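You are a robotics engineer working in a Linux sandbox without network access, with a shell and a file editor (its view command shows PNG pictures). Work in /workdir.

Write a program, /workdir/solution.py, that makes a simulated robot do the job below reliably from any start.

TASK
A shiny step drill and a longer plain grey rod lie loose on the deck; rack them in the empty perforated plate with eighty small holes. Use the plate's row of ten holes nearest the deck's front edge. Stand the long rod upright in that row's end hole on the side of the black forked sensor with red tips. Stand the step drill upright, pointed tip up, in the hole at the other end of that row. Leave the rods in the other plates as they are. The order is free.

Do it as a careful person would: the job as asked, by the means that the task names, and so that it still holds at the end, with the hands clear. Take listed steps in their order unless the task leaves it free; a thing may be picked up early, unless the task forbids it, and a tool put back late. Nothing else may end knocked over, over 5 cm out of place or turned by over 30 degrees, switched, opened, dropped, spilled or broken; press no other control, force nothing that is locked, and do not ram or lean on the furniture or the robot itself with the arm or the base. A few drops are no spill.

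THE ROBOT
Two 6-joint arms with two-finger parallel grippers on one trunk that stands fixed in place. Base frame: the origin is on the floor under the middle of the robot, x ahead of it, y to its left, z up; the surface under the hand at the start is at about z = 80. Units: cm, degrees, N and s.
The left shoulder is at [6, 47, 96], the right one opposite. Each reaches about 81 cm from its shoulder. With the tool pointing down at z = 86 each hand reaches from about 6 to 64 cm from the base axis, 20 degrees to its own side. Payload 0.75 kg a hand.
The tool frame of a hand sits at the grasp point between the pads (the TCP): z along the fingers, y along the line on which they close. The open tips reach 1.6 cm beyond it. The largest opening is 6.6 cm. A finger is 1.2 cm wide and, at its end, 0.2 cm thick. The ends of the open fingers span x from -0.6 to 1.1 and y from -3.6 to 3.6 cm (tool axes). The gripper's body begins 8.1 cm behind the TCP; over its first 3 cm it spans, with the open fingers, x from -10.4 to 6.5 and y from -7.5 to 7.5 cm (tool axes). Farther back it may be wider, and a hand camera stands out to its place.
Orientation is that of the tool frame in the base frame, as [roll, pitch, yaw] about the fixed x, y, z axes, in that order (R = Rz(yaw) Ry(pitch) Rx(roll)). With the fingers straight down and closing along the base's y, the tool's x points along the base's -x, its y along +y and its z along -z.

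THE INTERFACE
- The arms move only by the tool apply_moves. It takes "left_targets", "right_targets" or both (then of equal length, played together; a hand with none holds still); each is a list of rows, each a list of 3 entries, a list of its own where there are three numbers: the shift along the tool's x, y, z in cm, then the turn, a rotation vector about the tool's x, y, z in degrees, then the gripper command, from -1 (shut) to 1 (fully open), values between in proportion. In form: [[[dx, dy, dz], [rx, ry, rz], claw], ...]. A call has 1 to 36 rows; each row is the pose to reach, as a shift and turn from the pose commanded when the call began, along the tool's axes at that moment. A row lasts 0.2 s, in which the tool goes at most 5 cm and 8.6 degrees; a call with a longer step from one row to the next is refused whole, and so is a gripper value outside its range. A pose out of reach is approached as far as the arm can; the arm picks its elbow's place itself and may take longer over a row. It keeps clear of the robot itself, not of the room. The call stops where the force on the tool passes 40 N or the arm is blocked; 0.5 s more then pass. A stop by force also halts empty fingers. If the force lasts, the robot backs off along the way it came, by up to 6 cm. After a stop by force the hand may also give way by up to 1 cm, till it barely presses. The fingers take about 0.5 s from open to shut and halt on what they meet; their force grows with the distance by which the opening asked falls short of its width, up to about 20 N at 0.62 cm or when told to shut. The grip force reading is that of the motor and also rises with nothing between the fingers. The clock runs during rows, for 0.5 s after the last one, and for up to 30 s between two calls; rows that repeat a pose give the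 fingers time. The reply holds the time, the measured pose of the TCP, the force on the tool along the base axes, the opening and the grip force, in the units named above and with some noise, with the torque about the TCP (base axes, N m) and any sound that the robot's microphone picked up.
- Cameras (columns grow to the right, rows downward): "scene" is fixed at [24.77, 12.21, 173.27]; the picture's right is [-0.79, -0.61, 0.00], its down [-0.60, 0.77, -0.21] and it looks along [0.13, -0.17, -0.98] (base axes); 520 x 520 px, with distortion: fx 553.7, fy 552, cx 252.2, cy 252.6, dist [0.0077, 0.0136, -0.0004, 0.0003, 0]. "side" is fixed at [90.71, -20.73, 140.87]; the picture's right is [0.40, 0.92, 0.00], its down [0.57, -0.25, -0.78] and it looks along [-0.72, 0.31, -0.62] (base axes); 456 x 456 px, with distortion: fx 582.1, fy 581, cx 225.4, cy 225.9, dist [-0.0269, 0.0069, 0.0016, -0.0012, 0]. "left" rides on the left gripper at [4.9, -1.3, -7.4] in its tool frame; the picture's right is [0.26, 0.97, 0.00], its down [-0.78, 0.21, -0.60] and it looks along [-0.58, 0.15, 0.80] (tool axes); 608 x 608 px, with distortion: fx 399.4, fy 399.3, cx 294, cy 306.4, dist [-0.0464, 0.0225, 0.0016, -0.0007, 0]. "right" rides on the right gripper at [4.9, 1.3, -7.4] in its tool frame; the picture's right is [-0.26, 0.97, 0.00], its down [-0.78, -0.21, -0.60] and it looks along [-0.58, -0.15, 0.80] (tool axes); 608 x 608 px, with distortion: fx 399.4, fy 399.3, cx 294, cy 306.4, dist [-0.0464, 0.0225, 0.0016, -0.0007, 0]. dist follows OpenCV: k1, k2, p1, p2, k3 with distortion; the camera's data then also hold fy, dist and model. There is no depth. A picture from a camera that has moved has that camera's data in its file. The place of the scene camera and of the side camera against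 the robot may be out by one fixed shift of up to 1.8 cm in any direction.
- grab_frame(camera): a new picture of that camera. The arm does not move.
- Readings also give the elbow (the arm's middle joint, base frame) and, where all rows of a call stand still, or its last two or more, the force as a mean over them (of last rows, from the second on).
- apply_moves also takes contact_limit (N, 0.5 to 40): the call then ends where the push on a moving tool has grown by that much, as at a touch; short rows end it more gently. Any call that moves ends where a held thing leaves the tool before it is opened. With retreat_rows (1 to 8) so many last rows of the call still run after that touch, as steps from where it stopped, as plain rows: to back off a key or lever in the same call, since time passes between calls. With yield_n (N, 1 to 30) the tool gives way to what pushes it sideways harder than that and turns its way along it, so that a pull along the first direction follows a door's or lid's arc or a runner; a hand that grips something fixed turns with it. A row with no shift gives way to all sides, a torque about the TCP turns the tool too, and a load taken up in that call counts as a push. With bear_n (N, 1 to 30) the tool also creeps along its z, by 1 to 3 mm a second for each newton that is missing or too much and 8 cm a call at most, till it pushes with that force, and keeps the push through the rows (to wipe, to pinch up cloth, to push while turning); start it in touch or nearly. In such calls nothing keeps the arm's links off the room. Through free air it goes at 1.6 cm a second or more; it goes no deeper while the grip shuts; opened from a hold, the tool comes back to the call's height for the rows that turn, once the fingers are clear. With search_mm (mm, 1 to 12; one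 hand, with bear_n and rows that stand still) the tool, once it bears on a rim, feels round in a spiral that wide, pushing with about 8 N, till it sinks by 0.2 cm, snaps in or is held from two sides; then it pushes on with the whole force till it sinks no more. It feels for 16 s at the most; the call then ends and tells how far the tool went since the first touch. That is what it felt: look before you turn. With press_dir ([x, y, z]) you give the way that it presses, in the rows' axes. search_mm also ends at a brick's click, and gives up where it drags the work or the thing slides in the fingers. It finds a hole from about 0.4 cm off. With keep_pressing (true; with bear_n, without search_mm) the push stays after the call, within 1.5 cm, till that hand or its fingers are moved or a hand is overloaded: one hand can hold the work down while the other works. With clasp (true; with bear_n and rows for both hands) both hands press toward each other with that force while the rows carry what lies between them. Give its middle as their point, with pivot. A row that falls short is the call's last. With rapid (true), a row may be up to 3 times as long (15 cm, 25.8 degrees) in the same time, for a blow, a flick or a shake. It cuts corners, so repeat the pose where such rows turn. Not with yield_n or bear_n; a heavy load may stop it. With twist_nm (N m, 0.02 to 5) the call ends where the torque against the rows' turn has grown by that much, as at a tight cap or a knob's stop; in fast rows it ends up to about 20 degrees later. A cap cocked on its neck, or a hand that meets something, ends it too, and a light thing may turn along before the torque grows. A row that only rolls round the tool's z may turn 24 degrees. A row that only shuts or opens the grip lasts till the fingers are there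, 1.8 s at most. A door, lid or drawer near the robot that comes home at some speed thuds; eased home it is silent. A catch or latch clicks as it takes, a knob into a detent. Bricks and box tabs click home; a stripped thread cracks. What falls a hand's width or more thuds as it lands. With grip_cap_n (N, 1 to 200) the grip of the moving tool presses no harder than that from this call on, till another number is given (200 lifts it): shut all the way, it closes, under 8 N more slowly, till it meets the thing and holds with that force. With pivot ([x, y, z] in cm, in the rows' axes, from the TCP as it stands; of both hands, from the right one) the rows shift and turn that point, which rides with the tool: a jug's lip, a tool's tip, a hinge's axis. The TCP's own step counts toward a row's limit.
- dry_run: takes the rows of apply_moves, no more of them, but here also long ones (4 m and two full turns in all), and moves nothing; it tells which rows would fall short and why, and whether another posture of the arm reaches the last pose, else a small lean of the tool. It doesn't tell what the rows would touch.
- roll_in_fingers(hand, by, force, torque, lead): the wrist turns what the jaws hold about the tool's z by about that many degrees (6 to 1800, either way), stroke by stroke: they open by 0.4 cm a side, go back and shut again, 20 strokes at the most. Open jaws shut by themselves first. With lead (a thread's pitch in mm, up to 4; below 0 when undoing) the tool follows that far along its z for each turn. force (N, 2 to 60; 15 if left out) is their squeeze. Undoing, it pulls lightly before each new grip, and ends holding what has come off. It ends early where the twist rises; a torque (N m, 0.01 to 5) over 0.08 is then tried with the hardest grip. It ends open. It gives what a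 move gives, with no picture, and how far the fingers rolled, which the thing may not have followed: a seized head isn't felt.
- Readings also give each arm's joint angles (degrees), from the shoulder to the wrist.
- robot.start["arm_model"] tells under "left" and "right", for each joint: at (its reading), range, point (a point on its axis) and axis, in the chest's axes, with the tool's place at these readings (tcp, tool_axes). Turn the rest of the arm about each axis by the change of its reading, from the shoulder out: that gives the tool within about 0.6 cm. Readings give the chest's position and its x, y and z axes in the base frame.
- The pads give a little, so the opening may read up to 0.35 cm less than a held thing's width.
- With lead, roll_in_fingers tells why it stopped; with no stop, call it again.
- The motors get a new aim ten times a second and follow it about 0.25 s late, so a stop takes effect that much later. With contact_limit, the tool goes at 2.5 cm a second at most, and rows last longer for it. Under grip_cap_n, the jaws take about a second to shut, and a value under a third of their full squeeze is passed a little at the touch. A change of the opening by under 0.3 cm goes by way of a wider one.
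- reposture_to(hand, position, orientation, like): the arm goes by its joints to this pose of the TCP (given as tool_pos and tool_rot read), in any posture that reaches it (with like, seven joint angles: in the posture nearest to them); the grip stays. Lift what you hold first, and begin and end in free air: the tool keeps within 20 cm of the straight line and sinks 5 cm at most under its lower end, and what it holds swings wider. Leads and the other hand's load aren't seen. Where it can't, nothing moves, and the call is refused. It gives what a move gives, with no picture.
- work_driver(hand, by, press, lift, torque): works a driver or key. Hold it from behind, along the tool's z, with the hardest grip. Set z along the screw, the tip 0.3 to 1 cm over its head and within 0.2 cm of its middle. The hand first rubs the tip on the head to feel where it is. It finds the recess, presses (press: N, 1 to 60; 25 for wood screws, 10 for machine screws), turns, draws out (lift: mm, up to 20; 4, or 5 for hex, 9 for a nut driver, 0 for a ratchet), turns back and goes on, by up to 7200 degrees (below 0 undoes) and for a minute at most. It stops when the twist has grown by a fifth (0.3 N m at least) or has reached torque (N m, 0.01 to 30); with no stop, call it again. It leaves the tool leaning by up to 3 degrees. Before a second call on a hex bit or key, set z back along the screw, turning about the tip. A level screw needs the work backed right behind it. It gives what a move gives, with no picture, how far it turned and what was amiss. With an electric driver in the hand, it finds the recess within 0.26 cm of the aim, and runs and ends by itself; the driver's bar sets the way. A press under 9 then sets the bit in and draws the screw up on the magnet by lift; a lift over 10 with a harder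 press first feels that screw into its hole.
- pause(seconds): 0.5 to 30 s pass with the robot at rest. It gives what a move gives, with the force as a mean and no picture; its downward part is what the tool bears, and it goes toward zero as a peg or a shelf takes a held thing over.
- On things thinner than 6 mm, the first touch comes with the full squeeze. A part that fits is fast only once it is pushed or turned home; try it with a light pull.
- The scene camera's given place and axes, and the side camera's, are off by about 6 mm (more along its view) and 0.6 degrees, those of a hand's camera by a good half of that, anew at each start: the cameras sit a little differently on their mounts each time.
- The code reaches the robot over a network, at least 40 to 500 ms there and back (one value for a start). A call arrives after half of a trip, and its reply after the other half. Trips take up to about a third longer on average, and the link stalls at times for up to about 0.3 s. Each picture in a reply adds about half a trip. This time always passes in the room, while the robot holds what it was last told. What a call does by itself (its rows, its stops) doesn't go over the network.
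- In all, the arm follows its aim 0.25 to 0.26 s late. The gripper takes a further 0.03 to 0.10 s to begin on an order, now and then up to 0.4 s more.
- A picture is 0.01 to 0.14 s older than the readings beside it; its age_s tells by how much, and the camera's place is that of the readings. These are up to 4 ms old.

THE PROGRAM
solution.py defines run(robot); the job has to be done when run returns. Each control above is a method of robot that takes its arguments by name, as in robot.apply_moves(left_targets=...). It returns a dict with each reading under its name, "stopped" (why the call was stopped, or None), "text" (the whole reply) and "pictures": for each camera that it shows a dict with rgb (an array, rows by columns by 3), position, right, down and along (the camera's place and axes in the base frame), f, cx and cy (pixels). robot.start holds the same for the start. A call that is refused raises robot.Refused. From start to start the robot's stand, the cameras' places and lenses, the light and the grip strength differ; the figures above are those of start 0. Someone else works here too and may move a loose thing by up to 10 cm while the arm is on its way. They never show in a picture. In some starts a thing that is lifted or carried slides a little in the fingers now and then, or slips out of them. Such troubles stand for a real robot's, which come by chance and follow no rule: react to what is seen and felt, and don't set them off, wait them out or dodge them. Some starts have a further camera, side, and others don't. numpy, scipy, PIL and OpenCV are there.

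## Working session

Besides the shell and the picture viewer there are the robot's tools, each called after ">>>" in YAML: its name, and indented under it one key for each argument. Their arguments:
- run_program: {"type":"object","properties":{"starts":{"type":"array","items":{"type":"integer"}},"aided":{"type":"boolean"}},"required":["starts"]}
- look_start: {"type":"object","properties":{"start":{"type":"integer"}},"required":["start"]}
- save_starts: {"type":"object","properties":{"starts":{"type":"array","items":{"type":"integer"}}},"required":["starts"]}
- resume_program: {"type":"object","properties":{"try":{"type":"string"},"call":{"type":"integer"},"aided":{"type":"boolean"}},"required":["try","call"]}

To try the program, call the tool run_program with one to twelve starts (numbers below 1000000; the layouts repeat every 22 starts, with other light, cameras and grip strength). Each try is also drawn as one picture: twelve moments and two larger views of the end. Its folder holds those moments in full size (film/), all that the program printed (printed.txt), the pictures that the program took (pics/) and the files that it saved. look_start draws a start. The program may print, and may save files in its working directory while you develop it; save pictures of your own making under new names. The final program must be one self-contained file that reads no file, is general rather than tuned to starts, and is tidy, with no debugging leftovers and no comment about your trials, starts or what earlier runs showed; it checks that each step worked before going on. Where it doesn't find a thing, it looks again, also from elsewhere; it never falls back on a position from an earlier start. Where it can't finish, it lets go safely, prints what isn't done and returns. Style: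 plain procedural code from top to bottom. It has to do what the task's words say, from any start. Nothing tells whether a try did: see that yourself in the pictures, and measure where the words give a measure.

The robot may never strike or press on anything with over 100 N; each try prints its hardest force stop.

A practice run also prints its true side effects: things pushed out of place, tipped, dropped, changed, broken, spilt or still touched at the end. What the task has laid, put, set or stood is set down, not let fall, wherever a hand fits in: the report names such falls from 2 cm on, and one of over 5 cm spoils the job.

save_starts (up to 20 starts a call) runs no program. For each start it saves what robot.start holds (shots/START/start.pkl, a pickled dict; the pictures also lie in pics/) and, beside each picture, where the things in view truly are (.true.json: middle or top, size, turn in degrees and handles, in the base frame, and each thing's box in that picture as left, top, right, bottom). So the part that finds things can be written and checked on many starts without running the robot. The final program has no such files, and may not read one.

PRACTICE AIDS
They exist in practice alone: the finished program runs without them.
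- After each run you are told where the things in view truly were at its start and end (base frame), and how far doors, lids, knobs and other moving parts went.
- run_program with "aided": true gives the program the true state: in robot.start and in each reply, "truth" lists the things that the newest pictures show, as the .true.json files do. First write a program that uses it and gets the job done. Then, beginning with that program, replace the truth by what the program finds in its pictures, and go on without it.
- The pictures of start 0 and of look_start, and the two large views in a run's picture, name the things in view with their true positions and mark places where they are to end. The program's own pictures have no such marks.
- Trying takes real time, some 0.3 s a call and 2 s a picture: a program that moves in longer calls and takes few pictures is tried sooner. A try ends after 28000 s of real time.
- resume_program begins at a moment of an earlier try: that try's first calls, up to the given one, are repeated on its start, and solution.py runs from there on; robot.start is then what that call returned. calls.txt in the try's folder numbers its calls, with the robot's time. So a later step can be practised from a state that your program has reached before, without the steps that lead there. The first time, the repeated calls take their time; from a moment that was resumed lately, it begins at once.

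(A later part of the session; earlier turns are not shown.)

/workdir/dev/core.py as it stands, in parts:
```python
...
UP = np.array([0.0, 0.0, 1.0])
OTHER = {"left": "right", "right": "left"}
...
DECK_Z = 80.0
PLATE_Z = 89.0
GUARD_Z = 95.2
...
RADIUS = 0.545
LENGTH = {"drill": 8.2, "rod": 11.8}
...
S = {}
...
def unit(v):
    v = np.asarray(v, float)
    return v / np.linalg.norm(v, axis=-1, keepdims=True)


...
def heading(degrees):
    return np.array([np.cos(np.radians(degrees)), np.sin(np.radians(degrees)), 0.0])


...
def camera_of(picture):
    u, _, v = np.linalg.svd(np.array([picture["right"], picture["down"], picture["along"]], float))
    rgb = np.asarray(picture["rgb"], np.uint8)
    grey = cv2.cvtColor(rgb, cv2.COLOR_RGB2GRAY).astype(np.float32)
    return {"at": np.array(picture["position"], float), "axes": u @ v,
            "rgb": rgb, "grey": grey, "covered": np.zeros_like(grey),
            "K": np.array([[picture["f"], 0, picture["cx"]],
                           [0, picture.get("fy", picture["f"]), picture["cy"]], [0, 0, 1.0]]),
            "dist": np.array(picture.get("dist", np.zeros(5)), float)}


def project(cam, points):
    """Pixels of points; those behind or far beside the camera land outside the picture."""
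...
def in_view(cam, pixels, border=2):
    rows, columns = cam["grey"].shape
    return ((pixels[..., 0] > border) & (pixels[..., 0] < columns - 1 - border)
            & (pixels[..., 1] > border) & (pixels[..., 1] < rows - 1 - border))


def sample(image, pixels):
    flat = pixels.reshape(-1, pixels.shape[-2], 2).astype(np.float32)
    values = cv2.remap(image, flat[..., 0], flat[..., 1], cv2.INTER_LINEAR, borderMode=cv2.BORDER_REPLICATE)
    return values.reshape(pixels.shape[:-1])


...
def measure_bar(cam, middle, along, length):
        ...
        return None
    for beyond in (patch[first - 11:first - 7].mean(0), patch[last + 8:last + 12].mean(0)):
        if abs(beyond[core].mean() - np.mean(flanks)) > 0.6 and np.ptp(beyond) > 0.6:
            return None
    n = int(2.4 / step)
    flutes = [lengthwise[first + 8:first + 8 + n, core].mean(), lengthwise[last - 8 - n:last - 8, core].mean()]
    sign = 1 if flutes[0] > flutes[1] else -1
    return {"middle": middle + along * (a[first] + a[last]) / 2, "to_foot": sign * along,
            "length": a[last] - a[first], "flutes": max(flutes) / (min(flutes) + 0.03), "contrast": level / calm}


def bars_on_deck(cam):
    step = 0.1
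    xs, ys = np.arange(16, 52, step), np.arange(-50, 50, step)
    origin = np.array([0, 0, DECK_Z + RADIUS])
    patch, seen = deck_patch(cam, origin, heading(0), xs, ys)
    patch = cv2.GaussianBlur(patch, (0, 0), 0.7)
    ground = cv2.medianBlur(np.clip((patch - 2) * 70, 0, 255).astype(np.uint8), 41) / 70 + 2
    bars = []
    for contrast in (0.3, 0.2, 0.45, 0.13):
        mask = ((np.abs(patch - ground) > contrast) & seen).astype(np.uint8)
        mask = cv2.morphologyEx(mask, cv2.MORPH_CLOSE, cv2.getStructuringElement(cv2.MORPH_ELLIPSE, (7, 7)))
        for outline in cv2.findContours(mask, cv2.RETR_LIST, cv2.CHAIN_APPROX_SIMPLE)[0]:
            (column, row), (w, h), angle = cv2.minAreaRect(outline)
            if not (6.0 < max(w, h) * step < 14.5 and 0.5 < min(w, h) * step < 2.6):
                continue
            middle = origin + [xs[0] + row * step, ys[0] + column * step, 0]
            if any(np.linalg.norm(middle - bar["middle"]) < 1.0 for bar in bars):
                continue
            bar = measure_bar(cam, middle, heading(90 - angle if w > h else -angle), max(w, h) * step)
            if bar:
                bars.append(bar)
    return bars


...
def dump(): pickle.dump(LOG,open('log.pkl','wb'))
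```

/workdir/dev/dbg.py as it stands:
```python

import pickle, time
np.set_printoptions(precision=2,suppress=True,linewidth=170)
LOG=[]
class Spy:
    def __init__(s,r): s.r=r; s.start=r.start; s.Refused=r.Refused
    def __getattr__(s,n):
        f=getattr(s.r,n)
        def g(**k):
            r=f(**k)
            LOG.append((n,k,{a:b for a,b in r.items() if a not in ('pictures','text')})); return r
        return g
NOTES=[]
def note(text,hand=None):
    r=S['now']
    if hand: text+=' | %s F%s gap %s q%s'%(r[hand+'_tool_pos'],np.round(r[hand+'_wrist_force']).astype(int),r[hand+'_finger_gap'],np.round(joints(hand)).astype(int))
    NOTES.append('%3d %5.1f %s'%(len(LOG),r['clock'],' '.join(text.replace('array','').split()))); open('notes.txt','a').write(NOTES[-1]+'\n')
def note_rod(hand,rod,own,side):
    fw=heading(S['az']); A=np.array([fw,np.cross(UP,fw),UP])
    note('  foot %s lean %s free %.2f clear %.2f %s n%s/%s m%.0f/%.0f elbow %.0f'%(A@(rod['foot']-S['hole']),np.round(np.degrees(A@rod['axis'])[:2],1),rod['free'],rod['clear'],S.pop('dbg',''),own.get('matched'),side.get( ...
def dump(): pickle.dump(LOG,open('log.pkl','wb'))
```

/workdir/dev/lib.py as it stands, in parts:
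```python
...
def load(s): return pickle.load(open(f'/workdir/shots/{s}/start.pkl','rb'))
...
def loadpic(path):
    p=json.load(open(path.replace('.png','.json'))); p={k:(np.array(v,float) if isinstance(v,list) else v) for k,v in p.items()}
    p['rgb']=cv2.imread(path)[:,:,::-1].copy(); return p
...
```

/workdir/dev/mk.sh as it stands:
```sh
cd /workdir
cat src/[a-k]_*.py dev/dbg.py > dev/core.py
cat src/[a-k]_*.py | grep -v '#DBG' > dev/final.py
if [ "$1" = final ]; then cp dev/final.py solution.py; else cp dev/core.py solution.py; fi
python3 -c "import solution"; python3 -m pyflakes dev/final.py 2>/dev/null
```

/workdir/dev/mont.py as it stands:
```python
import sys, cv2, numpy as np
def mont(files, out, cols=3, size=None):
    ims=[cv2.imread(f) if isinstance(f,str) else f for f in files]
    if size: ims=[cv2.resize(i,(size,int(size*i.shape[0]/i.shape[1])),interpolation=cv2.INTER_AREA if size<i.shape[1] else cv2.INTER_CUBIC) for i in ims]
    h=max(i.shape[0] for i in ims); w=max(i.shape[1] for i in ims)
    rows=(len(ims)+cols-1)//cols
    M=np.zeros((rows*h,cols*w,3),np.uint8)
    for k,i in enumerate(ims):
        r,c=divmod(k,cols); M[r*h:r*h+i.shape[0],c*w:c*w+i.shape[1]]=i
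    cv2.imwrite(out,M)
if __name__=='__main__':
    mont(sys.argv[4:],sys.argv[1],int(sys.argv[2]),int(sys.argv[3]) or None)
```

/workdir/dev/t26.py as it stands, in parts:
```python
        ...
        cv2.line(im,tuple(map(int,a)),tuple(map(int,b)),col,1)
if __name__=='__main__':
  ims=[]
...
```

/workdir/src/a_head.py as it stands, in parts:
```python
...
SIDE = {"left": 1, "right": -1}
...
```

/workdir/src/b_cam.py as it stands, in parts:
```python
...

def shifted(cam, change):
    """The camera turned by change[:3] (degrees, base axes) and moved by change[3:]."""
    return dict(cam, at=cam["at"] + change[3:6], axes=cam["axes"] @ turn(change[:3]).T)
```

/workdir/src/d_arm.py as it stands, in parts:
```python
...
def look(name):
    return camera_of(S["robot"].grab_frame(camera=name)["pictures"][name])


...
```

View /tmp/m.png

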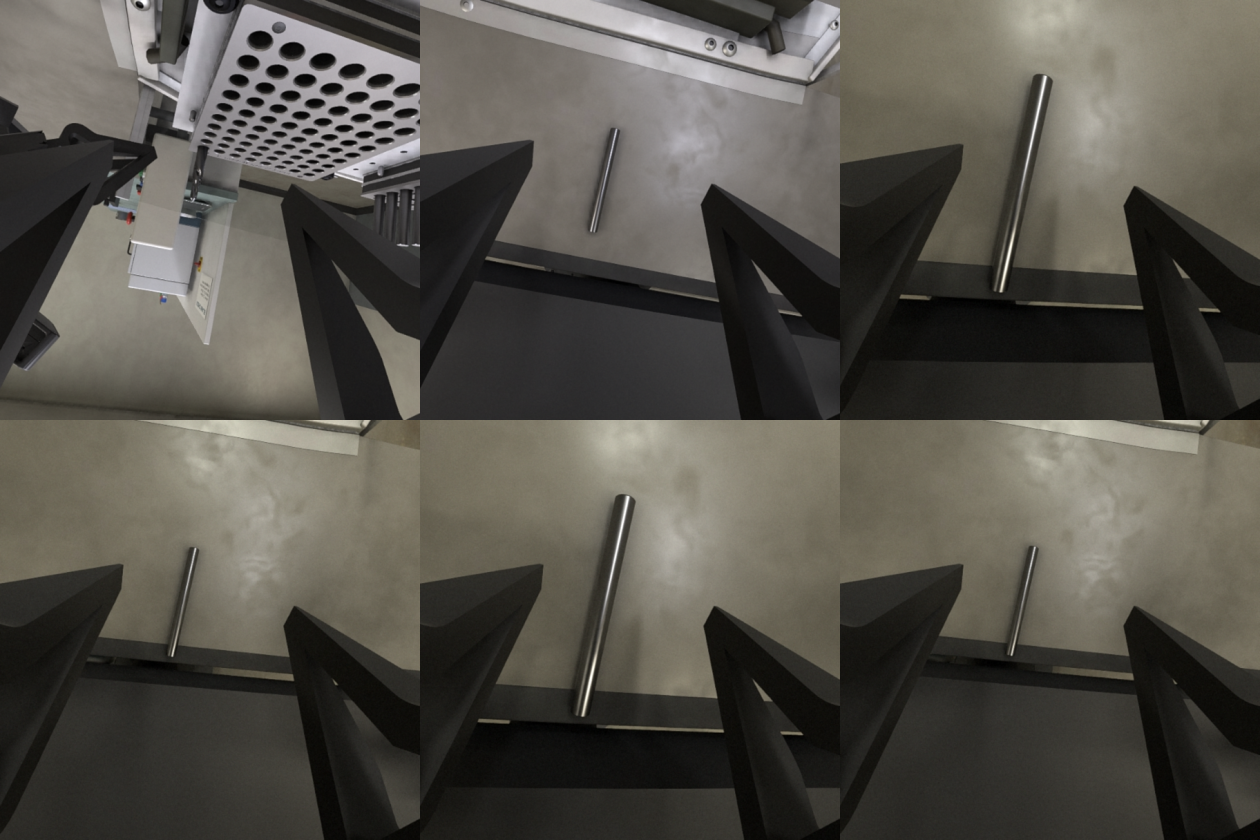

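```bash
cd /workdir; cp src/c_deck.py dev/c_deck_old.py; cat > src/c_deck.py <<'E'
# ---------------------------------------------------------------- things lying on the deck

def deck_patch(cam, origin, along, a, b):
    """Log brightness of the level of a lying rod's axis, on a grid along and across a direction."""
    points = origin + a[:, None, None] * along + b[None, :, None] * np.cross(UP, along)
    pixels = project(cam, points)
    return np.log(sample(cam["grey"], pixels) + 10), in_view(cam, pixels)


def strips(cam, origin, length):
    """Middles and directions of the likeliest strips round origin that are busy across and calm all round."""
    step, half = 0.125, 256
    a = np.arange(-half, half + 1) * step
    patch, seen = deck_patch(cam, origin, heading(0), a, a)
    slopes = np.gradient(cv2.GaussianBlur(patch, (0, 0), 0.8), step)
    part, reach, found = round(0.22 * length / step), round((0.54 * length + 0.6) / step), []
    for angle in range(0, 180, 4):
        along = heading(angle)
        rise = np.abs(along[0] * slopes[1] - along[1] * slopes[0])
        busy = np.where(seen, rise / (rise + 0.8), 0).astype(np.float32)
        busy = cv2.warpAffine(busy, cv2.getRotationMatrix2D((half, half), -angle, 1), busy.shape)
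        core, flank, end = (cv2.blur(busy, size) for size in ((9, part), (5, 4 * part), (9, 7)))
        score = (np.minimum.reduce([np.roll(core, round(k * part), 0) for k in (-1.5, -0.5, 0.5, 1.5)])
                 - 0.5 * sum(np.roll(flank, k, 1) for k in (-11, 11)) - 0.3 * sum(np.roll(end, k, 0) for k in (-reach, reach)))
        for row, column in np.argwhere((score > 0.08) & (score == cv2.dilate(score, np.ones((25, 25), np.uint8)))):
            found.append((score[row, column], origin + a[row] * along + a[column] * np.cross(UP, along), along))
    best = []
    for score, middle, along in sorted(found, key=lambda strip: -strip[0]):
        if all(np.linalg.norm(middle - other) > 2.0 for other, _ in best):
            best.append((middle, along))
            S.setdefault("sc", {})[tuple(middle.round(1))] = score  #DBG
    return best


def measure_bar(cam, middle, along, length):
    """Middle, direction, length and flutes of a bar on the deck, or None if it isn't a whole, free bar."""
    step = 0.05
    a, b = np.arange(-length / 2 - 2.2, length / 2 + 2.2, step), np.arange(-1.8, 1.81, step)
    blur = max(1.0, 0.7 * np.linalg.norm(cam["at"] - middle) / cam["K"][0, 0] / step)
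    body, core = np.abs(a) < length / 2 - 0.8, np.abs(b) < 0.4
    for _ in range(3):
        patch, seen = deck_patch(cam, middle, along, a, b)
        patch = cv2.GaussianBlur(patch, (0, 0), blur)
        across, lengthwise = np.abs(np.gradient(patch, axis=1)) / step, np.abs(np.gradient(patch, axis=0)) / step
        busy = cv2.blur(across, (int(2 * RADIUS / step) + 3, 1))
        slope, offset = np.polyfit(a[body], b[np.argmax(busy[body] * (np.abs(b) < 0.9), axis=1)], 1)
        middle = middle + offset * np.cross(UP, along)
        along = unit(along + slope * np.cross(UP, along))
    profile = np.maximum(across - 0.5 * lengthwise, 0.5 * across)[:, core].mean(1)
    level = np.median(profile[body])
    inside = np.flatnonzero(profile > 0.35 * level)
    stretch = max(np.split(inside, np.flatnonzero(np.diff(inside) > 0.4 / step) + 1), key=len)
    if len(stretch) < 4 / step or stretch[0] < 0.5 / step or stretch[-1] > len(a) - 0.5 / step:
        return None
    first, last = stretch[0], stretch[-1]
    near = slice(first - 8, last + 9)
    flanks = [np.median(patch[near][:, side * b > 1.2]) for side in (-1, 1)]
    calm = np.median(across[near][:, np.abs(b) > 1.2])
    if not seen[near][:, np.abs(b) < 1.0].all() or np.ptp(flanks) > 1.0 or level < max(0.35, 3.5 * calm):
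        return None
    n = int(2.4 / step)
    flutes = [lengthwise[first + 8:first + 8 + n, core].mean(), lengthwise[last - 8 - n:last - 8, core].mean()]
    return {"middle": middle + along * (a[first] + a[last]) / 2, "to_foot": along * (1 if flutes[0] > flutes[1] else -1),
            "level": level, "calm": calm, "fl": np.ptp(flanks), "flu": flutes,  #DBG
            "length": a[last] - a[first], "flutes": max(flutes) / (min(flutes) + 0.03)}


def find_bar(kind, cam, plate):
    """The drill or the rod on the deck in this picture, placed by its known length; or None."""
    below = np.r_[cam["at"][:2], DECK_Z + RADIUS]
    for middle, along in strips(cam, below, LENGTH[kind]):
        before = (plate["corner"] - middle) @ plate["axes"][0]
        bar = DECK_SPAN[0] < before < DECK_SPAN[1] and measure_bar(cam, middle, along, LENGTH[kind])
        if bar and abs(bar["length"] / LENGTH[kind] - 1) < 0.14 and (kind == "rod" or bar["flutes"] > 2.0):
            bar["sc"] = S["sc"][tuple(middle.round(1))]  #DBG
            return dict(bar, middle=cam["at"] + (bar["middle"] - cam["at"]) * LENGTH[kind] / bar["length"])
    return None


E
python3 - <<'E'
import re
s=open('src/a_head.py').read().replace('PLATE_Z = 89.0','DECK_SPAN = (11.0, 36.0)\nPLATE_Z = 89.0'); open('src/a_head.py','w').write(s)
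E
sh dev/mk.sh
cat > dev/t33.py <<'E'
import sys,glob,time,pickle,os; sys.path.insert(0,'dev')
from core import *
import core
from lib import loadpic
from multiprocessing import Pool
old=dict(vars(core)); exec(open('dev/c_deck_old.py').read(),old)
def pics():
    out=[]
    for d in sorted(glob.glob('runs/0*_start*')):
        if int(d[5:8])<12: continue
        n=0
        for f in sorted(glob.glob(d+'/pics/*t.png')):
            import json; j=json.load(open(f[:-4]+'.json'))
            if j['along'][2]<-0.75 and j['position'][0]<44 and '/000_' not in f:
                im=cv2.imread(f,0)
                n+=1
                if n<=16: out.append(f)
    return out
def f(fn):
    cam=camera_of(loadpic(fn)); plate={'corner':np.array([56.4,-10,89.]),'axes':np.eye(3)}
    key='/tmp/old_'+fn.replace('/','_')
    if os.path.exists(key): ob=pickle.load(open(key,'rb'))
    else: ob=old['bars_on_deck'](cam); pickle.dump(ob,open(key,'wb'))
    r={}
    for kind in LENGTH:
        o=[b for b in ob if abs(b['length']/LENGTH[kind]-1)<0.15 and (kind=='rod' or b['flutes']>1.6)]
        o=max(o,key=lambda b:b['contrast']) if o else None
        if o: o=dict(o,middle=cam["at"] + (o["middle"] - cam["at"]) * LENGTH[kind] / o["length"])
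        t=time.process_time(); r[kind]=(o,find_bar(kind,cam,plate),time.process_time()-t)
    return fn,r
if __name__=='__main__':
    P=pics(); print(len(P))
    with Pool(2) as p: R=p.map(f,P)
    pickle.dump(R,open('/tmp/t33.pkl','wb'))
E
cat > dev/t34.py <<'E'
import pickle,numpy as np
np.set_printoptions(precision=2,suppress=True)
R=pickle.load(open('/tmp/t33.pkl','rb'))
for kind in('drill','rod'):
    both=[(f,)+r[kind] for f,r in R if r[kind][0] and r[kind][1]]
    d=np.array([n['middle']-o['middle'] for f,o,n,t in both]); print(kind,len(both),'diff',np.abs(d).mean(0),'time',np.mean([r[kind][2] for f,r in R]))
    for k in('sc','flutes','level','calm','fl','length'): print('  ',k,np.percentile([n[k] for f,o,n,t in both],[0,2,10,50,90,98,100]))
    for f,r in R:
        o,n,t=r[kind]
        if (o is None)!=(n is None) or (o and (np.linalg.norm(o['middle']-n['middle'])>0.7 or (kind=='drill' and o['to_foot']@n['to_foot']<0.99))):
            print(f[5:].replace('/pics/',' ').replace('.png',''),'old',o and o['middle'].round(1),'new',n and (n['middle'].round(1),'L%.1f f%.1f s%.2f l%.1f'%(n['length'],n['flutes'],n['sc'],n['level'])))
E
time python3 dev/t33.py; python3 dev/t34.py | sed 's/array//' | cut -c1-130
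```

```text
389
drill 137 diff [0.26 0.48 0.39] time 0.3321900795372747
   sc [0.1  0.23 0.26 0.31 0.35 0.38 0.39]
   flutes [ 2.31  2.36  3.25  6.64  9.36 11.1  13.23]
   level [0.69 1.79 2.23 2.53 2.78 2.93 3.17]
   calm [0.03 0.04 0.05 0.08 0.1  0.11 0.15]
   fl [0.   0.01 0.02 0.09 0.15 0.22 0.87]
   length [7.5  7.74 7.95 8.2  8.5  8.71 8.8 ]
012_start0 003_right old [ 33.2 -10.5  80.1] new (([ 33.9, -10.7,  78.6]), 'L7.7 f6.3 s0.35 l2.3')
012_start0 085_left old None new (([19.1, -2. , 78.3]), 'L7.3 f2.3 s0.14 l1.3')
012_start1 019_right old None new (([ 25.1, -23.4,  82.4]), 'L9.0 f2.3 s0.09 l0.5')
012_start1 1069_right old [ 34.2 -15.7  81.5] new None
012_start1 1303_right old None new (([ 33.6, -13.3,  77.7]), 'L7.1 f6.2 s0.17 l0.6')
012_start1 1496_right old [ 36.  -16.4  81.3] new None
012_start2 017_right old None new (([ 28.1, -20.2,  81. ]), 'L8.4 f3.3 s0.09 l0.4')
012_start2 094_left old None new (([23.5,  6.6, 80.4]), 'L8.1 f2.0 s0.18 l3.6')
013_start0 017_right old None new (([ 32. , -10.5,  80.8]), 'L8.3 f6.8 s0.14 l1.0')
013_start0 070_left old None new (([48.4, -4.3, 76.1]), 'L7.2 f2.1 s0.12 l1.0')
013_start0 102_left old None new (([41.2, 25.4, 81.3]), 'L8.5 f3.4 s0.10 l0.5')
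013_start0 125_left old [32.1 21.1 82.5] new None
013_start0 127_left old [31.5 20.5 79.7] new None
013_start1 127_left old None new (([21.8, -6.8, 82.9]), 'L9.3 f3.3 s0.14 l1.0')
013_start1 147_left old [ 30.3 -15.8  81. ] new None
013_start4 003_right old [ 33.4 -18.2  81.7] new (([ 33.7, -18.2,  80.9]), 'L8.3 f4.7 s0.30 l2.7')
013_start4 121_left old None new (([43.6, 47. , 80.1]), 'L8.1 f7.1 s0.09 l0.4')
013_start5 023_right old [ 36.1 -15.9  83.1] new (([ 36.7, -16.1,  82. ]), 'L8.5 f7.0 s0.29 l2.9')
013_start5 096_left old None new (([45.5, 22.3, 75.5]), 'L7.1 f2.3 s0.19 l0.6')
014_start1 023_right old None new (([ 32.2, -14.8,  78. ]), 'L7.6 f4.4 s0.30 l2.3')
014_start1 044_left old [ 30.2 -19.5  82.5] new (([ 21.2, -16. ,  81.9]), 'L8.7 f3.2 s0.10 l1.1')
014_start1 060_left old [ 31.1 -18.4  81.1] new (([ 31.3, -18.9,  80.3]), 'L8.1 f2.4 s0.33 l2.4')
015_start1 003_left old [ 31.1 -18.5  81. ] new (([ 31.3, -18.8,  80.3]), 'L8.1 f2.3 s0.31 l2.3')
015_start1 012_left old None new (([20.7, -7.7, 79.9]), 'L7.9 f2.9 s0.11 l0.9')
016_start1 146_left old [ 31.1 -18.5  81. ] new (([ 31.3, -18.8,  80.3]), 'L8.1 f2.3 s0.31 l2.4')
017_start10 025_right old [ 36.8 -26.   81.2] new (([ 37.5, -26.4,  79.7]), 'L8.0 f3.3 s0.37 l1.8')
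017_start10 103_left old [36.1 19.2 80.2] new None
017_start10 113_left old None new (([45.4, 14.1, 77.6]), 'L7.1 f2.3 s0.13 l1.1')
017_start11 084_left old None new (([25.6, -7.7, 82. ]), 'L9.0 f4.2 s0.15 l1.2')
017_start8 125_left old [ 29.  -21.4  78.5] new None
017_start8 152_left old [ 29.  -21.1  78.7] new None
017_start8 154_left old None new (([ 28.9, -14.3,  80.2]), 'L8.0 f3.3 s0.14 l1.1')
017_start9 021_right old None new (([36.2, 14.5, 78.1]), 'L7.2 f2.1 s0.11 l0.5')
017_start9 084_left old None new (([23.5, 16.8, 82.5]), 'L9.0 f2.0 s0.10 l0.7')
018_start13 004_right old [ 31.8 -16.6  81.5] new (([ 32.1, -16.7,  80.7]), 'L8.2 f6.0 s0.37 l2.7')
018_start15 003_right old [33.2 -9.  82.1] new None
018_start15 077_left old [27.6 -9.9 79.3] new None
018_start16 089_left old None new (([30.5,  7.2, 82.8]), 'L9.1 f2.3 s0.10 l0.4')
018_start17 048_right old None new (([32.7,  2.6, 80.8]), 'L8.3 f4.3 s0.10 l0.8')
018_start17 114_left old [ 27.5 -13.4  79.5] new None
018_start17 124_left old None new (([25. , -3.5, 82.6]), 'L9.2 f2.3 s0.18 l0.8')
018_start18 003_right old [31.6 -6.3 81. ] new (([31.8, -6.4, 80.1]), 'L8.1 f5.4 s0.36 l2.7')
018_start19 136_right old None new (([ 46.5, -46.9,  78.6]), 'L7.7 f5.9 s0.08 l0.5')
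018_start8 100_left old [ 25.5 -21.2  80.5] new (([31.5, 16.7, 77.8]), 'L7.5 f7.1 s0.13 l0.7')
018_start8 110_left old None new (([20.5, -5.3, 79.9]), 'L7.9 f2.6 s0.14 l1.0')
021_start14 014_right old [ 33.1 -12.2  80.9] new (([25. ,  3.9, 81.7]), 'L8.6 f2.7 s0.24 l1.8')
021_start14 179_left old None new (([25.8, -6.7, 80.1]), 'L7.9 f3.0 s0.20 l1.1')
021_start19 027_right old [ 26.7 -16.   80.9] new (([ 26.6, -16. ,  79.8]), 'L8.0 f4.8 s0.26 l2.1')
021_start19 107_left old None new (([ 24.1, -13.9,  78.7]), 'L7.2 f2.5 s0.13 l1.1')
021_start19 123_left old None new (([21.5,  1.4, 81.2]), 'L8.6 f2.3 s0.12 l0.7')
021_start20 094_left old None new (([21. , 18.4, 76.9]), 'L7.3 f4.4 s0.11 l0.8')
021_start20 096_left old [20.1 -8.9 78. ] new None
021_start21 042_right old None new (([ 31.9, -14.9,  77.6]), 'L7.1 f6.1 s0.14 l0.8')
021_start37 012_right old [34.  -8.6 81.8] new (([34.3, -8.5, 80.7]), 'L8.2 f4.5 s0.27 l2.4')
021_start52 012_right old [ 32.7 -12.7  81.5] new None
021_start60 133_left old None new (([ 20.8, -17.6,  77.8]), 'L7.1 f2.8 s0.18 l1.1')
rod 144 diff [0.12 0.13 0.18] time 0.31118469549100275
   sc [0.17 0.21 0.23 0.28 0.37 0.4  0.41]
   flutes [0.75 0.77 0.83 1.02 1.24 1.37 2.49]
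   level [1.83 2.07 2.35 2.63 2.95 3.25 3.92]
   calm [0.06 0.07 0.08 0.1  0.12 0.13 0.15]
   fl [0.   0.01 0.03 0.09 0.15 0.23 0.4 ]
   length [10.55 11.19 11.5  11.8  12.15 12.42 12.65]
012_start0 007_right old None new (([28.3,  8.2, 78.9]), 'L11.0 f4.2 s0.24 l1.1')
012_start0 009_right old None new (([26.4,  5.5, 79.7]), 'L11.2 f1.6 s0.22 l1.8')
012_start0 017_right old None new (([ 31.4, -11.4,  77.4]), 'L10.2 f3.6 s0.12 l1.0')
012_start0 140_left old None new (([44.2, 24.2, 78.4]), 'L11.1 f3.1 s0.10 l0.9')
012_start1 011_right old None new (([ 20.1, -19.5,  80.6]), 'L11.9 f2.4 s0.10 l0.8')
012_start1 1073_right old None new (([ 42.5, -14.6,  82.4]), 'L12.9 f0.8 s0.09 l0.4')
012_start1 1090_right old None new (([ 42.8, -14.7,  81.4]), 'L12.3 f0.8 s0.09 l0.4')
012_start1 1092_right old None new (([29.6, -1.5, 79.1]), 'L10.9 f4.5 s0.18 l1.1')
012_start1 1303_right old None new (([ 25.3, -23. ,  77.6]), 'L10.3 f2.9 s0.10 l0.5')
012_start2 017_right old None new (([ 35. , -12.7,  82.3]), 'L13.0 f6.6 s0.11 l3.0')
012_start2 094_left old None new (([25.3,  6.3, 80.2]), 'L11.6 f1.2 s0.11 l2.8')
013_start0 007_right old None new (([26.3,  9. , 80.4]), 'L11.7 f2.0 s0.14 l1.5')
013_start0 009_right old None new (([26.3,  5.6, 79.7]), 'L11.2 f1.5 s0.23 l1.8')
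013_start0 017_right old None new (([ 31.4, -11.6,  77.4]), 'L10.2 f3.3 s0.12 l1.0')
013_start0 102_left old None new (([30.8, 20.6, 82.6]), 'L13.2 f1.0 s0.14 l1.3')
013_start0 118_left old None new (([45.5, 25.2, 76.4]), 'L10.5 f2.8 s0.11 l0.8')
013_start1 019_right old None new (([27.1, -5.4, 80.1]), 'L11.6 f1.1 s0.14 l0.9')
013_start3 112_left old None new (([28.7, 15.3, 77.7]), 'L10.3 f1.1 s0.11 l1.1')
013_start4 018_right old None new (([ 34.3, -16.1,  80.9]), 'L12.0 f9.7 s0.12 l2.9')
013_start5 028_right old None new (([45.5, -9. , 78.1]), 'L10.7 f0.7 s0.10 l0.4')
013_start5 038_right old None new (([45.2, -8.8, 78.9]), 'L10.9 f1.0 s0.10 l0.5')
013_start6 007_right old None new (([21.7, 13.1, 78.4]), 'L10.8 f3.5 s0.13 l1.8')
013_start6 092_left old None new (([22.6,  9.8, 79.9]), 'L11.4 f3.2 s0.16 l3.1')
015_start1 064_left old None new (([27.5,  5.2, 82.5]), 'L13.2 f1.4 s0.10 l2.3')
017_start10 009_right old None new (([27.6, -1.8, 77.9]), 'L10.5 f8.0 s0.16 l0.7')
017_start10 012_right old None new (([25.2, -4.6, 80.5]), 'L11.8 f2.7 s0.24 l1.8')
017_start10 033_right old None new (([ 25. , -14.7,  79.9]), 'L11.4 f2.5 s0.23 l1.5')
017_start10 041_right old None new (([ 38.8, -24.7,  81.1]), 'L12.2 f11.0 s0.15 l2.6')
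017_start10 113_left old None new (([36. ,  2. , 82.9]), 'L13.5 f1.8 s0.11 l1.9')
017_start11 009_right old None new (([23.7,  0.3, 78.7]), 'L10.6 f3.3 s0.19 l1.8')
017_start11 017_right old None new (([ 34.5, -12.3,  82.5]), 'L13.1 f12.6 s0.28 l3.1')
017_start12 007_right old None new (([30.7,  5.2, 81.6]), 'L12.4 f1.5 s0.15 l0.7')
017_start12 098_left old None new (([36.9, 10.5, 80.6]), 'L11.9 f2.4 s0.08 l2.0')
017_start7 011_right old None new (([23.4, -5.1, 79.6]), 'L11.1 f3.6 s0.19 l1.9')
017_start7 029_right old None new (([ 46.9, -13.5,  77.2]), 'L10.3 f0.7 s0.13 l0.4')
017_start7 032_right old None new (([22.6, -6.1, 78.4]), 'L10.4 f3.5 s0.19 l1.9')
017_start7 039_right old None new (([ 34. , -17.2,  80.3]), 'L11.7 f6.0 s0.21 l2.9')
017_start7 144_left old None new (([36.6, -2. , 77.6]), 'L10.3 f3.0 s0.16 l2.0')
017_start8 135_left old None new (([26. , -1.9, 80.6]), 'L11.9 f2.0 s0.31 l1.9')
017_start8 161_left old None new (([26.1, -1. , 80.9]), 'L12.1 f2.6 s0.29 l1.9')
017_start9 094_left old None new (([26. ,  9.3, 82.2]), 'L12.9 f1.5 s0.14 l2.5')
018_start13 009_right old None new (([22.7,  6.3, 77.3]), 'L10.3 f3.0 s0.19 l1.5')
018_start13 011_right old None new (([23.3, -5.7, 78.5]), 'L10.3 f2.0 s0.12 l1.5')
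018_start13 085_right old None new (([30.5,  2.7, 77.5]), 'L10.9 f0.7 s0.43 l2.8')
018_start15 017_right old None new (([ 31.8, -13.2,  79.8]), 'L11.4 f1.3 s0.12 l1.0')
018_start16 018_right old None new (([ 31.6, -23.5,  77.6]), 'L10.3 f1.5 s0.14 l1.1')
018_start16 098_left old None new (([36.2, -4.4, 78.4]), 'L10.6 f4.8 s0.16 l1.9')
018_start17 008_right old None new (([32. ,  0.5, 82.5]), 'L13.0 f1.2 s0.12 l0.6')
018_start17 010_right old None new (([20.7, -7.5, 78.4]), 'L10.2 f0.9 s0.11 l0.9')
018_start17 014_right old None new (([26.3, 11.6, 78.4]), 'L11.0 f2.6 s0.15 l1.5')
018_start17 017_right old None new (([26.7,  6.6, 82. ]), 'L12.7 f4.3 s0.14 l1.6')
018_start17 038_right old None new (([26.7,  7.5, 82.5]), 'L13.0 f1.7 s0.08 l1.7')
018_start17 048_right old None new (([30.7, -8.4, 80.6]), 'L11.9 f4.1 s0.14 l1.5')
018_start17 124_left old None new (([32. ,  7.8, 78.3]), 'L10.6 f8.2 s0.15 l1.0')
018_start18 007_right old None new (([27.3, 11.2, 77.8]), 'L10.5 f8.3 s0.26 l1.0')
018_start18 009_right old None new (([24.1,  7.4, 78.7]), 'L10.4 f2.7 s0.24 l1.8')
018_start19 007_right old None new (([22.5,  3.7, 80.9]), 'L12.0 f2.9 s0.11 l1.6')
018_start19 138_right old None new (([29.3,  2. , 78.7]), 'L11.2 f0.8 s0.38 l2.8')
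018_start8 100_left old None new (([27.3, 12.5, 76.7]), 'L10.5 f6.4 s0.19 l1.2')
021_start13 013_right old None new (([21.3,  9.8, 77.8]), 'L10.9 f1.0 s0.19 l1.7')
021_start13 095_left old None new (([31.8,  4.4, 78.1]), 'L10.5 f1.5 s0.18 l0.9')
021_start14 020_right old None new (([ 20.7, -18.3,  79.4]), 'L11.4 f1.1 s0.21 l2.5')
021_start14 024_right old None new (([44.1, -9.9, 81.9]), 'L12.6 f0.7 s0.10 l0.4')
021_start14 026_right old None new (([ 33.4, -24.1,  80.4]), 'L11.7 f2.3 s0.10 l1.3')
021_start14 034_right old None new (([ 40. , -17.6,  81.6]), 'L12.5 f13.7 s0.15 l3.1')
021_start19 012_right old None new (([21. ,  9.8, 78.8]), 'L11.2 f1.0 s0.17 l1.9')
021_start19 014_right old None new (([22.6,  1.1, 80.5]), 'L11.8 f2.3 s0.15 l1.5')
021_start19 027_right old None new (([22.1,  8.9, 79. ]), 'L11.3 f2.5 s0.15 l1.5')
021_start19 033_right old None new (([ 20.2, -11.2,  80.2]), 'L11.5 f1.2 s0.14 l0.8')
021_start19 107_left old None new (([25.9, -3.3, 80.2]), 'L11.5 f1.2 s0.32 l2.8')
021_start19 110_left old None new (([25.2, -3.7, 80.3]), 'L11.7 f1.0 s0.34 l2.9')
021_start19 116_left old None new (([25.5, -3.4, 80.1]), 'L11.6 f1.2 s0.28 l2.6')
021_start19 123_left old None new (([25.8, -3.4, 80.1]), 'L11.5 f1.6 s0.31 l2.8')
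021_start20 012_right old None new (([ 30.2, -26.3,  80.1]), 'L11.7 f1.4 s0.09 l0.6')
021_start20 014_right old None new (([28.4,  5.4, 77.3]), 'L10.3 f6.9 s0.14 l0.7')
021_start20 016_right old None new (([26. ,  1.6, 78.8]), 'L10.5 f3.0 s0.21 l1.7')
021_start20 090_left old None new (([27.6,  9.8, 80.9]), 'L12.2 f1.1 s0.21 l3.4')
021_start20 107_left old None new (([28. , 14.7, 77.6]), 'L10.3 f1.2 s0.16 l0.8')
021_start21 015_right old None new (([23.4,  7.8, 79.4]), 'L11.3 f2.4 s0.21 l1.7')
021_start21 122_left old None new (([23.8,  3.7, 78.9]), 'L10.9 f4.4 s0.09 l2.5')
021_start37 083_left old [17.3 -6.  75.3] new (([30.7,  9.2, 80.8]), 'L11.9 f1.0 s0.26 l2.1')
021_start52 120_left old None new (([29.6, 11.3, 79.2]), 'L11.0 f1.5 s0.17 l1.0')
021_start60 013_right old None new (([ 21.8, -11.7,  84.3]), 'L13.4 f1.2 s0.31 l2.0')
021_start60 090_left old None new (([29. , -4.3, 80.4]), 'L11.7 f1.1 s0.34 l3.0')
021_start60 127_left old None new (([ 22.9, -11.5,  79.3]), 'L11.1 f4.0 s0.10 l2.6')
real	2m30.673s
user	4m34.392s
sys	0m11.866s
```

```bash
cd /workdir; cat > dev/t35.py <<'E'
import sys; sys.path.insert(0,'dev')
from core import *
from lib import load
from mont import mont
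ims=[]
g=np.linspace(-0.8,0.8,401); X,Y=np.meshgrid(g,g)
for hand in OTHER:
    acc=[]
    for s in range(62):
        cam=camera_of(load(s)['pictures'][hand]); P=cam['at']+np.stack([X,Y,1+0*X],-1)@cam['axes']
        im=sample(cam['grey'],project(cam,P)); acc.append(im<0.33*np.percentile(im,80))
    m=np.mean(acc,0); im=cv2.applyColorMap((255*m).astype(np.uint8),cv2.COLORMAP_JET)
    for v in np.arange(-0.8,0.81,0.2):
        k=int(round((v+0.8)*250)); im[k%401,::4]=255; im[::4,k%401]=255
    ims.append(im)
mont(ims,'/tmp/m.png',2,560)
E
python3 dev/t35.py
```

```text
(no output)
```

View /tmp/m.png

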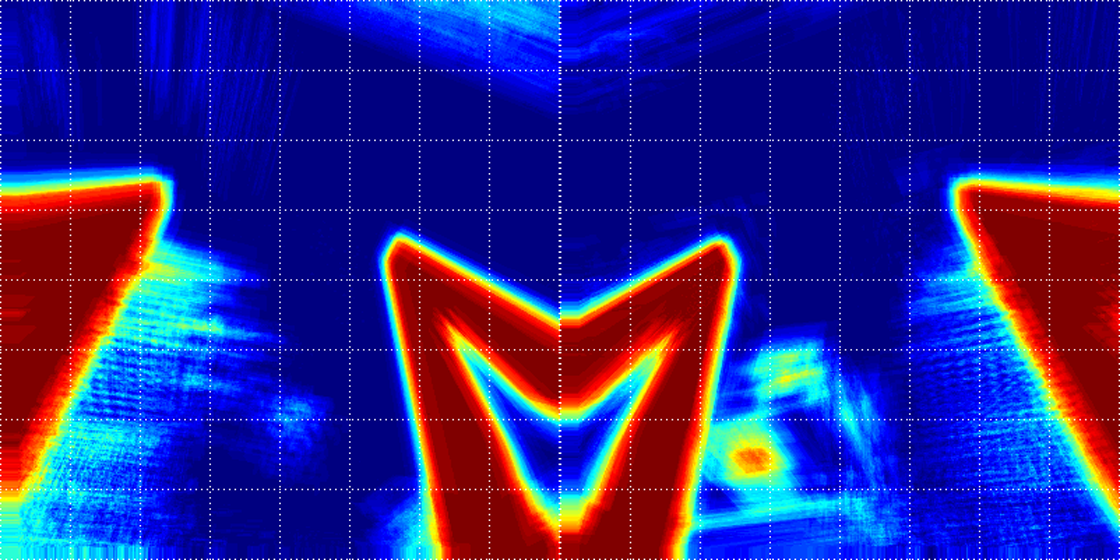

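```bash
cd /workdir; python3 - <<'E'
def sub(p,a,b):
    s=open(p).read(); assert s.count(a)==1,(p,a,s.count(a)); open(p,'w').write(s.replace(a,b))
sub('src/b_cam.py','''def shifted(cam''','''def cover_open_fingers(cam, hand):
    """Marks the two corners of a hand's picture that its open fingers fill."""
    for outline in OPEN_FINGERS:
        corners = np.array(outline) * [SIDE[hand], 1] * np.diag(cam["K"])[:2] + cam["K"][:2, 2]
        cv2.fillConvexPoly(cam["covered"], corners.astype(np.int32), 1)


def shifted(cam''')
sub('src/a_head.py','''
S = {}''','''OPEN_FINGERS = ([(-1, -0.29), (-0.33, -0.32), (-0.29, -0.22), (-0.86, 1), (-1, 1)],
                [(1, 0.19), (0.34, -0.16), (0.27, -0.05), (0.46, 1), (1, 1)])

S = {}''')
sub('src/d_arm.py','''    return camera_of(S["robot"].grab_frame(camera=name)["pictures"][name])
''','''    cam = camera_of(S["robot"].grab_frame(camera=name)["pictures"][name])
    if name in OTHER and S[name]["claw"] == 1:
        cover_open_fingers(cam, name)
    return cam
''')
sub('src/c_deck.py','''in_view(cam, pixels)
''','''in_view(cam, pixels) & (sample(cam["covered"], pixels) < 0.5)
''')
sub('src/c_deck.py','(score > 0.08)','(score > 0.14)')
sub('src/c_deck.py','''    if not seen[near][:, np.abs(b) < 1.0].all() or np.ptp(flanks) > 1.0 or level < max(0.35, 3.5 * calm):
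''','''    if not seen[near][:, np.abs(b) < 0.8].all() or level < max(1.0, 7 * calm) or max(flanks) < deck - 0.45:
''')
sub('src/c_deck.py','def measure_bar(cam, middle, along, length):','def measure_bar(cam, middle, along, length, deck):')
sub('src/c_deck.py','"fl": np.ptp(flanks),','"fl": np.ptp(flanks), "dk": max(flanks) - deck,')
sub('src/c_deck.py','''    for middle, along in strips(cam, below, LENGTH[kind]):
        before = (plate["corner"] - middle) @ plate["axes"][0]
        bar = DECK_SPAN[0] < before < DECK_SPAN[1] and measure_bar(cam, middle, along, LENGTH[kind])
''','''    before = (plate["corner"] - below) @ plate["axes"][0]
    deck, seen = deck_patch(cam, below, plate["axes"][0], before - np.linspace(16, 31, 30), np.arange(-20, 20, 0.5))
    if not seen.any():
        return None
    for middle, along in strips(cam, below, LENGTH[kind]):
        on_deck = DECK_SPAN[0] < (plate["corner"] - middle) @ plate["axes"][0] < DECK_SPAN[1]
        bar = on_deck and measure_bar(cam, middle, along, LENGTH[kind], np.median(deck[seen]))
''')
s=open('dev/t33.py').read()
s=s.replace("    r={}\n","    r={}; cover_open_fingers(cam,fn.split('_')[-1][:-4])\n").replace("old=dict(vars(core));","old=dict(vars(core));")
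open('dev/t33.py','w').write(s)
s=open('dev/t34.py').read().replace("'fl',","'fl','dk',").replace("print(f[5:]","LIST.append((f,kind,o,n)); print(len(LIST)-1,f[5:]").replace("for kind in","LIST=[]\nfor kind in")+"pickle.dump(LIST,open('/tmp/t34.pkl','wb'))\n"
open('dev/t34.py','w').write(s)
E
sh dev/mk.sh; python3 dev/t33.py; python3 dev/t34.py | sed 's/array//;s/_start/\//' | cut -c1-110 > /tmp/o.txt; wc -l /tmp/o.txt; head -70 /tmp/o.txt
```

```text
389
69 /tmp/o.txt
drill 135 diff [0.1  0.06 0.37] time 0.29128121776863747
   sc [0.22 0.24 0.26 0.31 0.35 0.38 0.39]
   flutes [ 2.31  2.36  3.95  6.69  9.39 11.1  13.23]
   level [1.78 2.14 2.25 2.54 2.78 2.93 3.17]
   calm [0.03 0.04 0.06 0.08 0.1  0.11 0.12]
   fl [0.   0.01 0.02 0.09 0.14 0.18 0.27]
   dk [-0.18 -0.06 -0.02  0.05  0.12  0.18  0.28]
   length [7.65 7.75 7.95 8.2  8.5  8.63 8.8 ]
0 012/0 003_right old [ 33.2 -10.5  80.1] new (([ 33.9, -10.7,  78.6]), 'L7.7 f6.3 s0.35 l2.3')
1 012/1 1069_right old [ 34.2 -15.7  81.5] new None
2 012/1 1496_right old [ 36.  -16.4  81.3] new None
3 012/2 094_left old None new (([23.5,  6.6, 80.4]), 'L8.1 f2.0 s0.18 l3.6')
4 013/0 125_left old [32.1 21.1 82.5] new None
5 013/0 127_left old [31.5 20.5 79.7] new None
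6 013/1 147_left old [ 30.3 -15.8  81. ] new None
7 013/4 003_right old [ 33.4 -18.2  81.7] new (([ 33.7, -18.2,  80.9]), 'L8.3 f4.7 s0.30 l2.7')
8 013/5 023_right old [ 36.1 -15.9  83.1] new (([ 36.7, -16.1,  82. ]), 'L8.5 f7.0 s0.29 l2.9')
9 014/1 044_left old [ 30.2 -19.5  82.5] new None
10 014/1 060_left old [ 31.1 -18.4  81.1] new (([ 31.3, -18.9,  80.3]), 'L8.1 f2.4 s0.33 l2.4')
11 015/1 003_left old [ 31.1 -18.5  81. ] new (([ 31.3, -18.8,  80.3]), 'L8.1 f2.3 s0.31 l2.3')
12 016/1 146_left old [ 31.1 -18.5  81. ] new (([ 31.3, -18.8,  80.3]), 'L8.1 f2.3 s0.31 l2.4')
13 017/10 025_right old [ 36.8 -26.   81.2] new (([ 37.5, -26.4,  79.7]), 'L8.0 f3.3 s0.37 l1.8')
14 017/10 103_left old [36.1 19.2 80.2] new None
15 017/8 125_left old [ 29.  -21.4  78.5] new None
16 017/8 152_left old [ 29.  -21.1  78.7] new None
17 018/13 004_right old [ 31.8 -16.6  81.5] new (([ 32.1, -16.7,  80.7]), 'L8.2 f6.0 s0.37 l2.7')
18 018/15 003_right old [33.2 -9.  82.1] new None
19 018/15 077_left old [27.6 -9.9 79.3] new None
20 018/17 114_left old [ 27.5 -13.4  79.5] new None
21 018/18 003_right old [31.6 -6.3 81. ] new (([31.8, -6.4, 80.1]), 'L8.1 f5.4 s0.36 l2.7')
22 018/8 100_left old [ 25.5 -21.2  80.5] new None
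23 021/19 027_right old [ 26.7 -16.   80.9] new (([ 26.6, -16. ,  79.8]), 'L8.0 f4.8 s0.26 l2.1')
24 021/20 096_left old [20.1 -8.9 78. ] new None
25 021/37 012_right old [34.  -8.6 81.8] new (([34.3, -8.5, 80.7]), 'L8.2 f4.5 s0.27 l2.4')
26 021/52 012_right old [ 32.7 -12.7  81.5] new None
27 021/60 133_left old None new (([ 20.8, -17.6,  77.8]), 'L7.1 f2.8 s0.18 l1.1')
rod 134 diff [0.13 0.13 0.17] time 0.28669335978406185
   sc [0.17 0.22 0.23 0.27 0.37 0.38 0.41]
   flutes [0.75 0.79 0.85 1.04 1.24 1.36 1.5 ]
   level [1.84 2.12 2.38 2.64 2.97 3.28 3.92]
   calm [0.07 0.07 0.08 0.11 0.12 0.13 0.15]
   fl [0.   0.01 0.03 0.09 0.15 0.23 0.4 ]
   dk [-0.21 -0.17 -0.11 -0.05  0.03  0.06  0.09]
   length [11.   11.33 11.55 11.8  12.19 12.45 12.65]
28 012/0 003_right old [32.4  7.5 79.7] new None
29 012/2 009_right old [22.9  1.2 78.8] new None
30 013/0 003_right old [32.4  7.5 79.7] new None
31 013/4 003_right old [32.3 -0.3 81.4] new None
32 013/4 131_right old [32.5 -0.3 81.5] new None
33 013/6 092_left old None new (([22.6,  9.8, 79.9]), 'L11.4 f3.2 s0.16 l3.1')
34 014/1 069_right old [30.2 -9.3 81.8] new None
35 017/10 041_right old None new (([ 38.8, -24.7,  81.1]), 'L12.2 f11.0 s0.15 l2.6')
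36 017/10 101_left old [30.7  2.3 79.7] new None
37 017/11 017_right old None new (([ 34.5, -12.3,  82.5]), 'L13.1 f12.6 s0.28 l3.1')
38 017/7 024_right old [31.8 -1.2 80.3] new None
39 017/7 039_right old None new (([ 34. , -17.2,  80.3]), 'L11.7 f6.0 s0.21 l2.9')
40 017/7 130_left old [31.8  0.8 80.7] new None
41 017/7 144_left old None new (([36.6, -2. , 77.6]), 'L10.3 f3.0 s0.16 l2.0')
42 017/8 135_left old None new (([26. , -1.9, 80.6]), 'L11.9 f2.0 s0.31 l1.9')
43 017/8 161_left old None new (([26.1, -1. , 80.9]), 'L12.1 f2.6 s0.29 l1.9')
44 018/14 006_left old None new (([40.2, 19.5, 83.9]), 'L13.1 f1.7 s0.22 l1.2')
45 018/16 085_left old [31.6  1.2 81.1] new None
46 018/16 098_left old None new (([36.2, -4.4, 78.4]), 'L10.6 f4.8 s0.16 l1.9')
47 021/14 034_right old None new (([ 40. , -17.6,  81.6]), 'L12.5 f13.7 s0.15 l3.1')
48 021/19 110_left old None new (([25.2, -3.7, 80.3]), 'L11.7 f1.0 s0.34 l2.9')
49 021/19 116_left old None new (([25.5, -3.4, 80.1]), 'L11.6 f1.2 s0.28 l2.6')
50 021/19 123_left old None new (([25.8, -3.4, 80.1]), 'L11.5 f1.6 s0.31 l2.8')
51 021/20 090_left old None new (([27.6,  9.8, 80.9]), 'L12.2 f1.1 s0.29 l3.4')
52 021/37 083_left old [17.3 -6.  75.3] new (([30.7,  9.2, 80.8]), 'L11.9 f1.0 s0.26 l2.1')
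```

```bash
cd /workdir; cat > dev/t36.py <<'E'
import sys,pickle; sys.path.insert(0,'dev')
from core import *
from lib import loadpic
from mont import mont
L=pickle.load(open('/tmp/t34.pkl','rb')); ims=[]
for i in map(int,sys.argv[1:]):
    f,kind,o,n=L[i]; cam=camera_of(loadpic(f)); cover_open_fingers(cam,f.split('_')[-1][:-4]); im=cam['rgb'][:,:,::-1].copy(); im[cam['covered']>0,0]=160
    for b,c in((o,(0,255,255)),(n,(0,0,255))):
        if b:
            for e in(-1,1): cv2.circle(im,tuple(project(cam,b['middle']+e*b['to_foot']*LENGTH[kind]/2).astype(int).tolist()),9,c,2)
    cv2.putText(im,str(i),(10,40),0,1.4,(255,255,255),3); ims.append(im)
mont(ims,'/tmp/m.png',4,300)
E
python3 dev/t36.py 1 2 18 26 9 13 27 44 28 31 36 38 40 45 51 0
```

```text
(no output)
```

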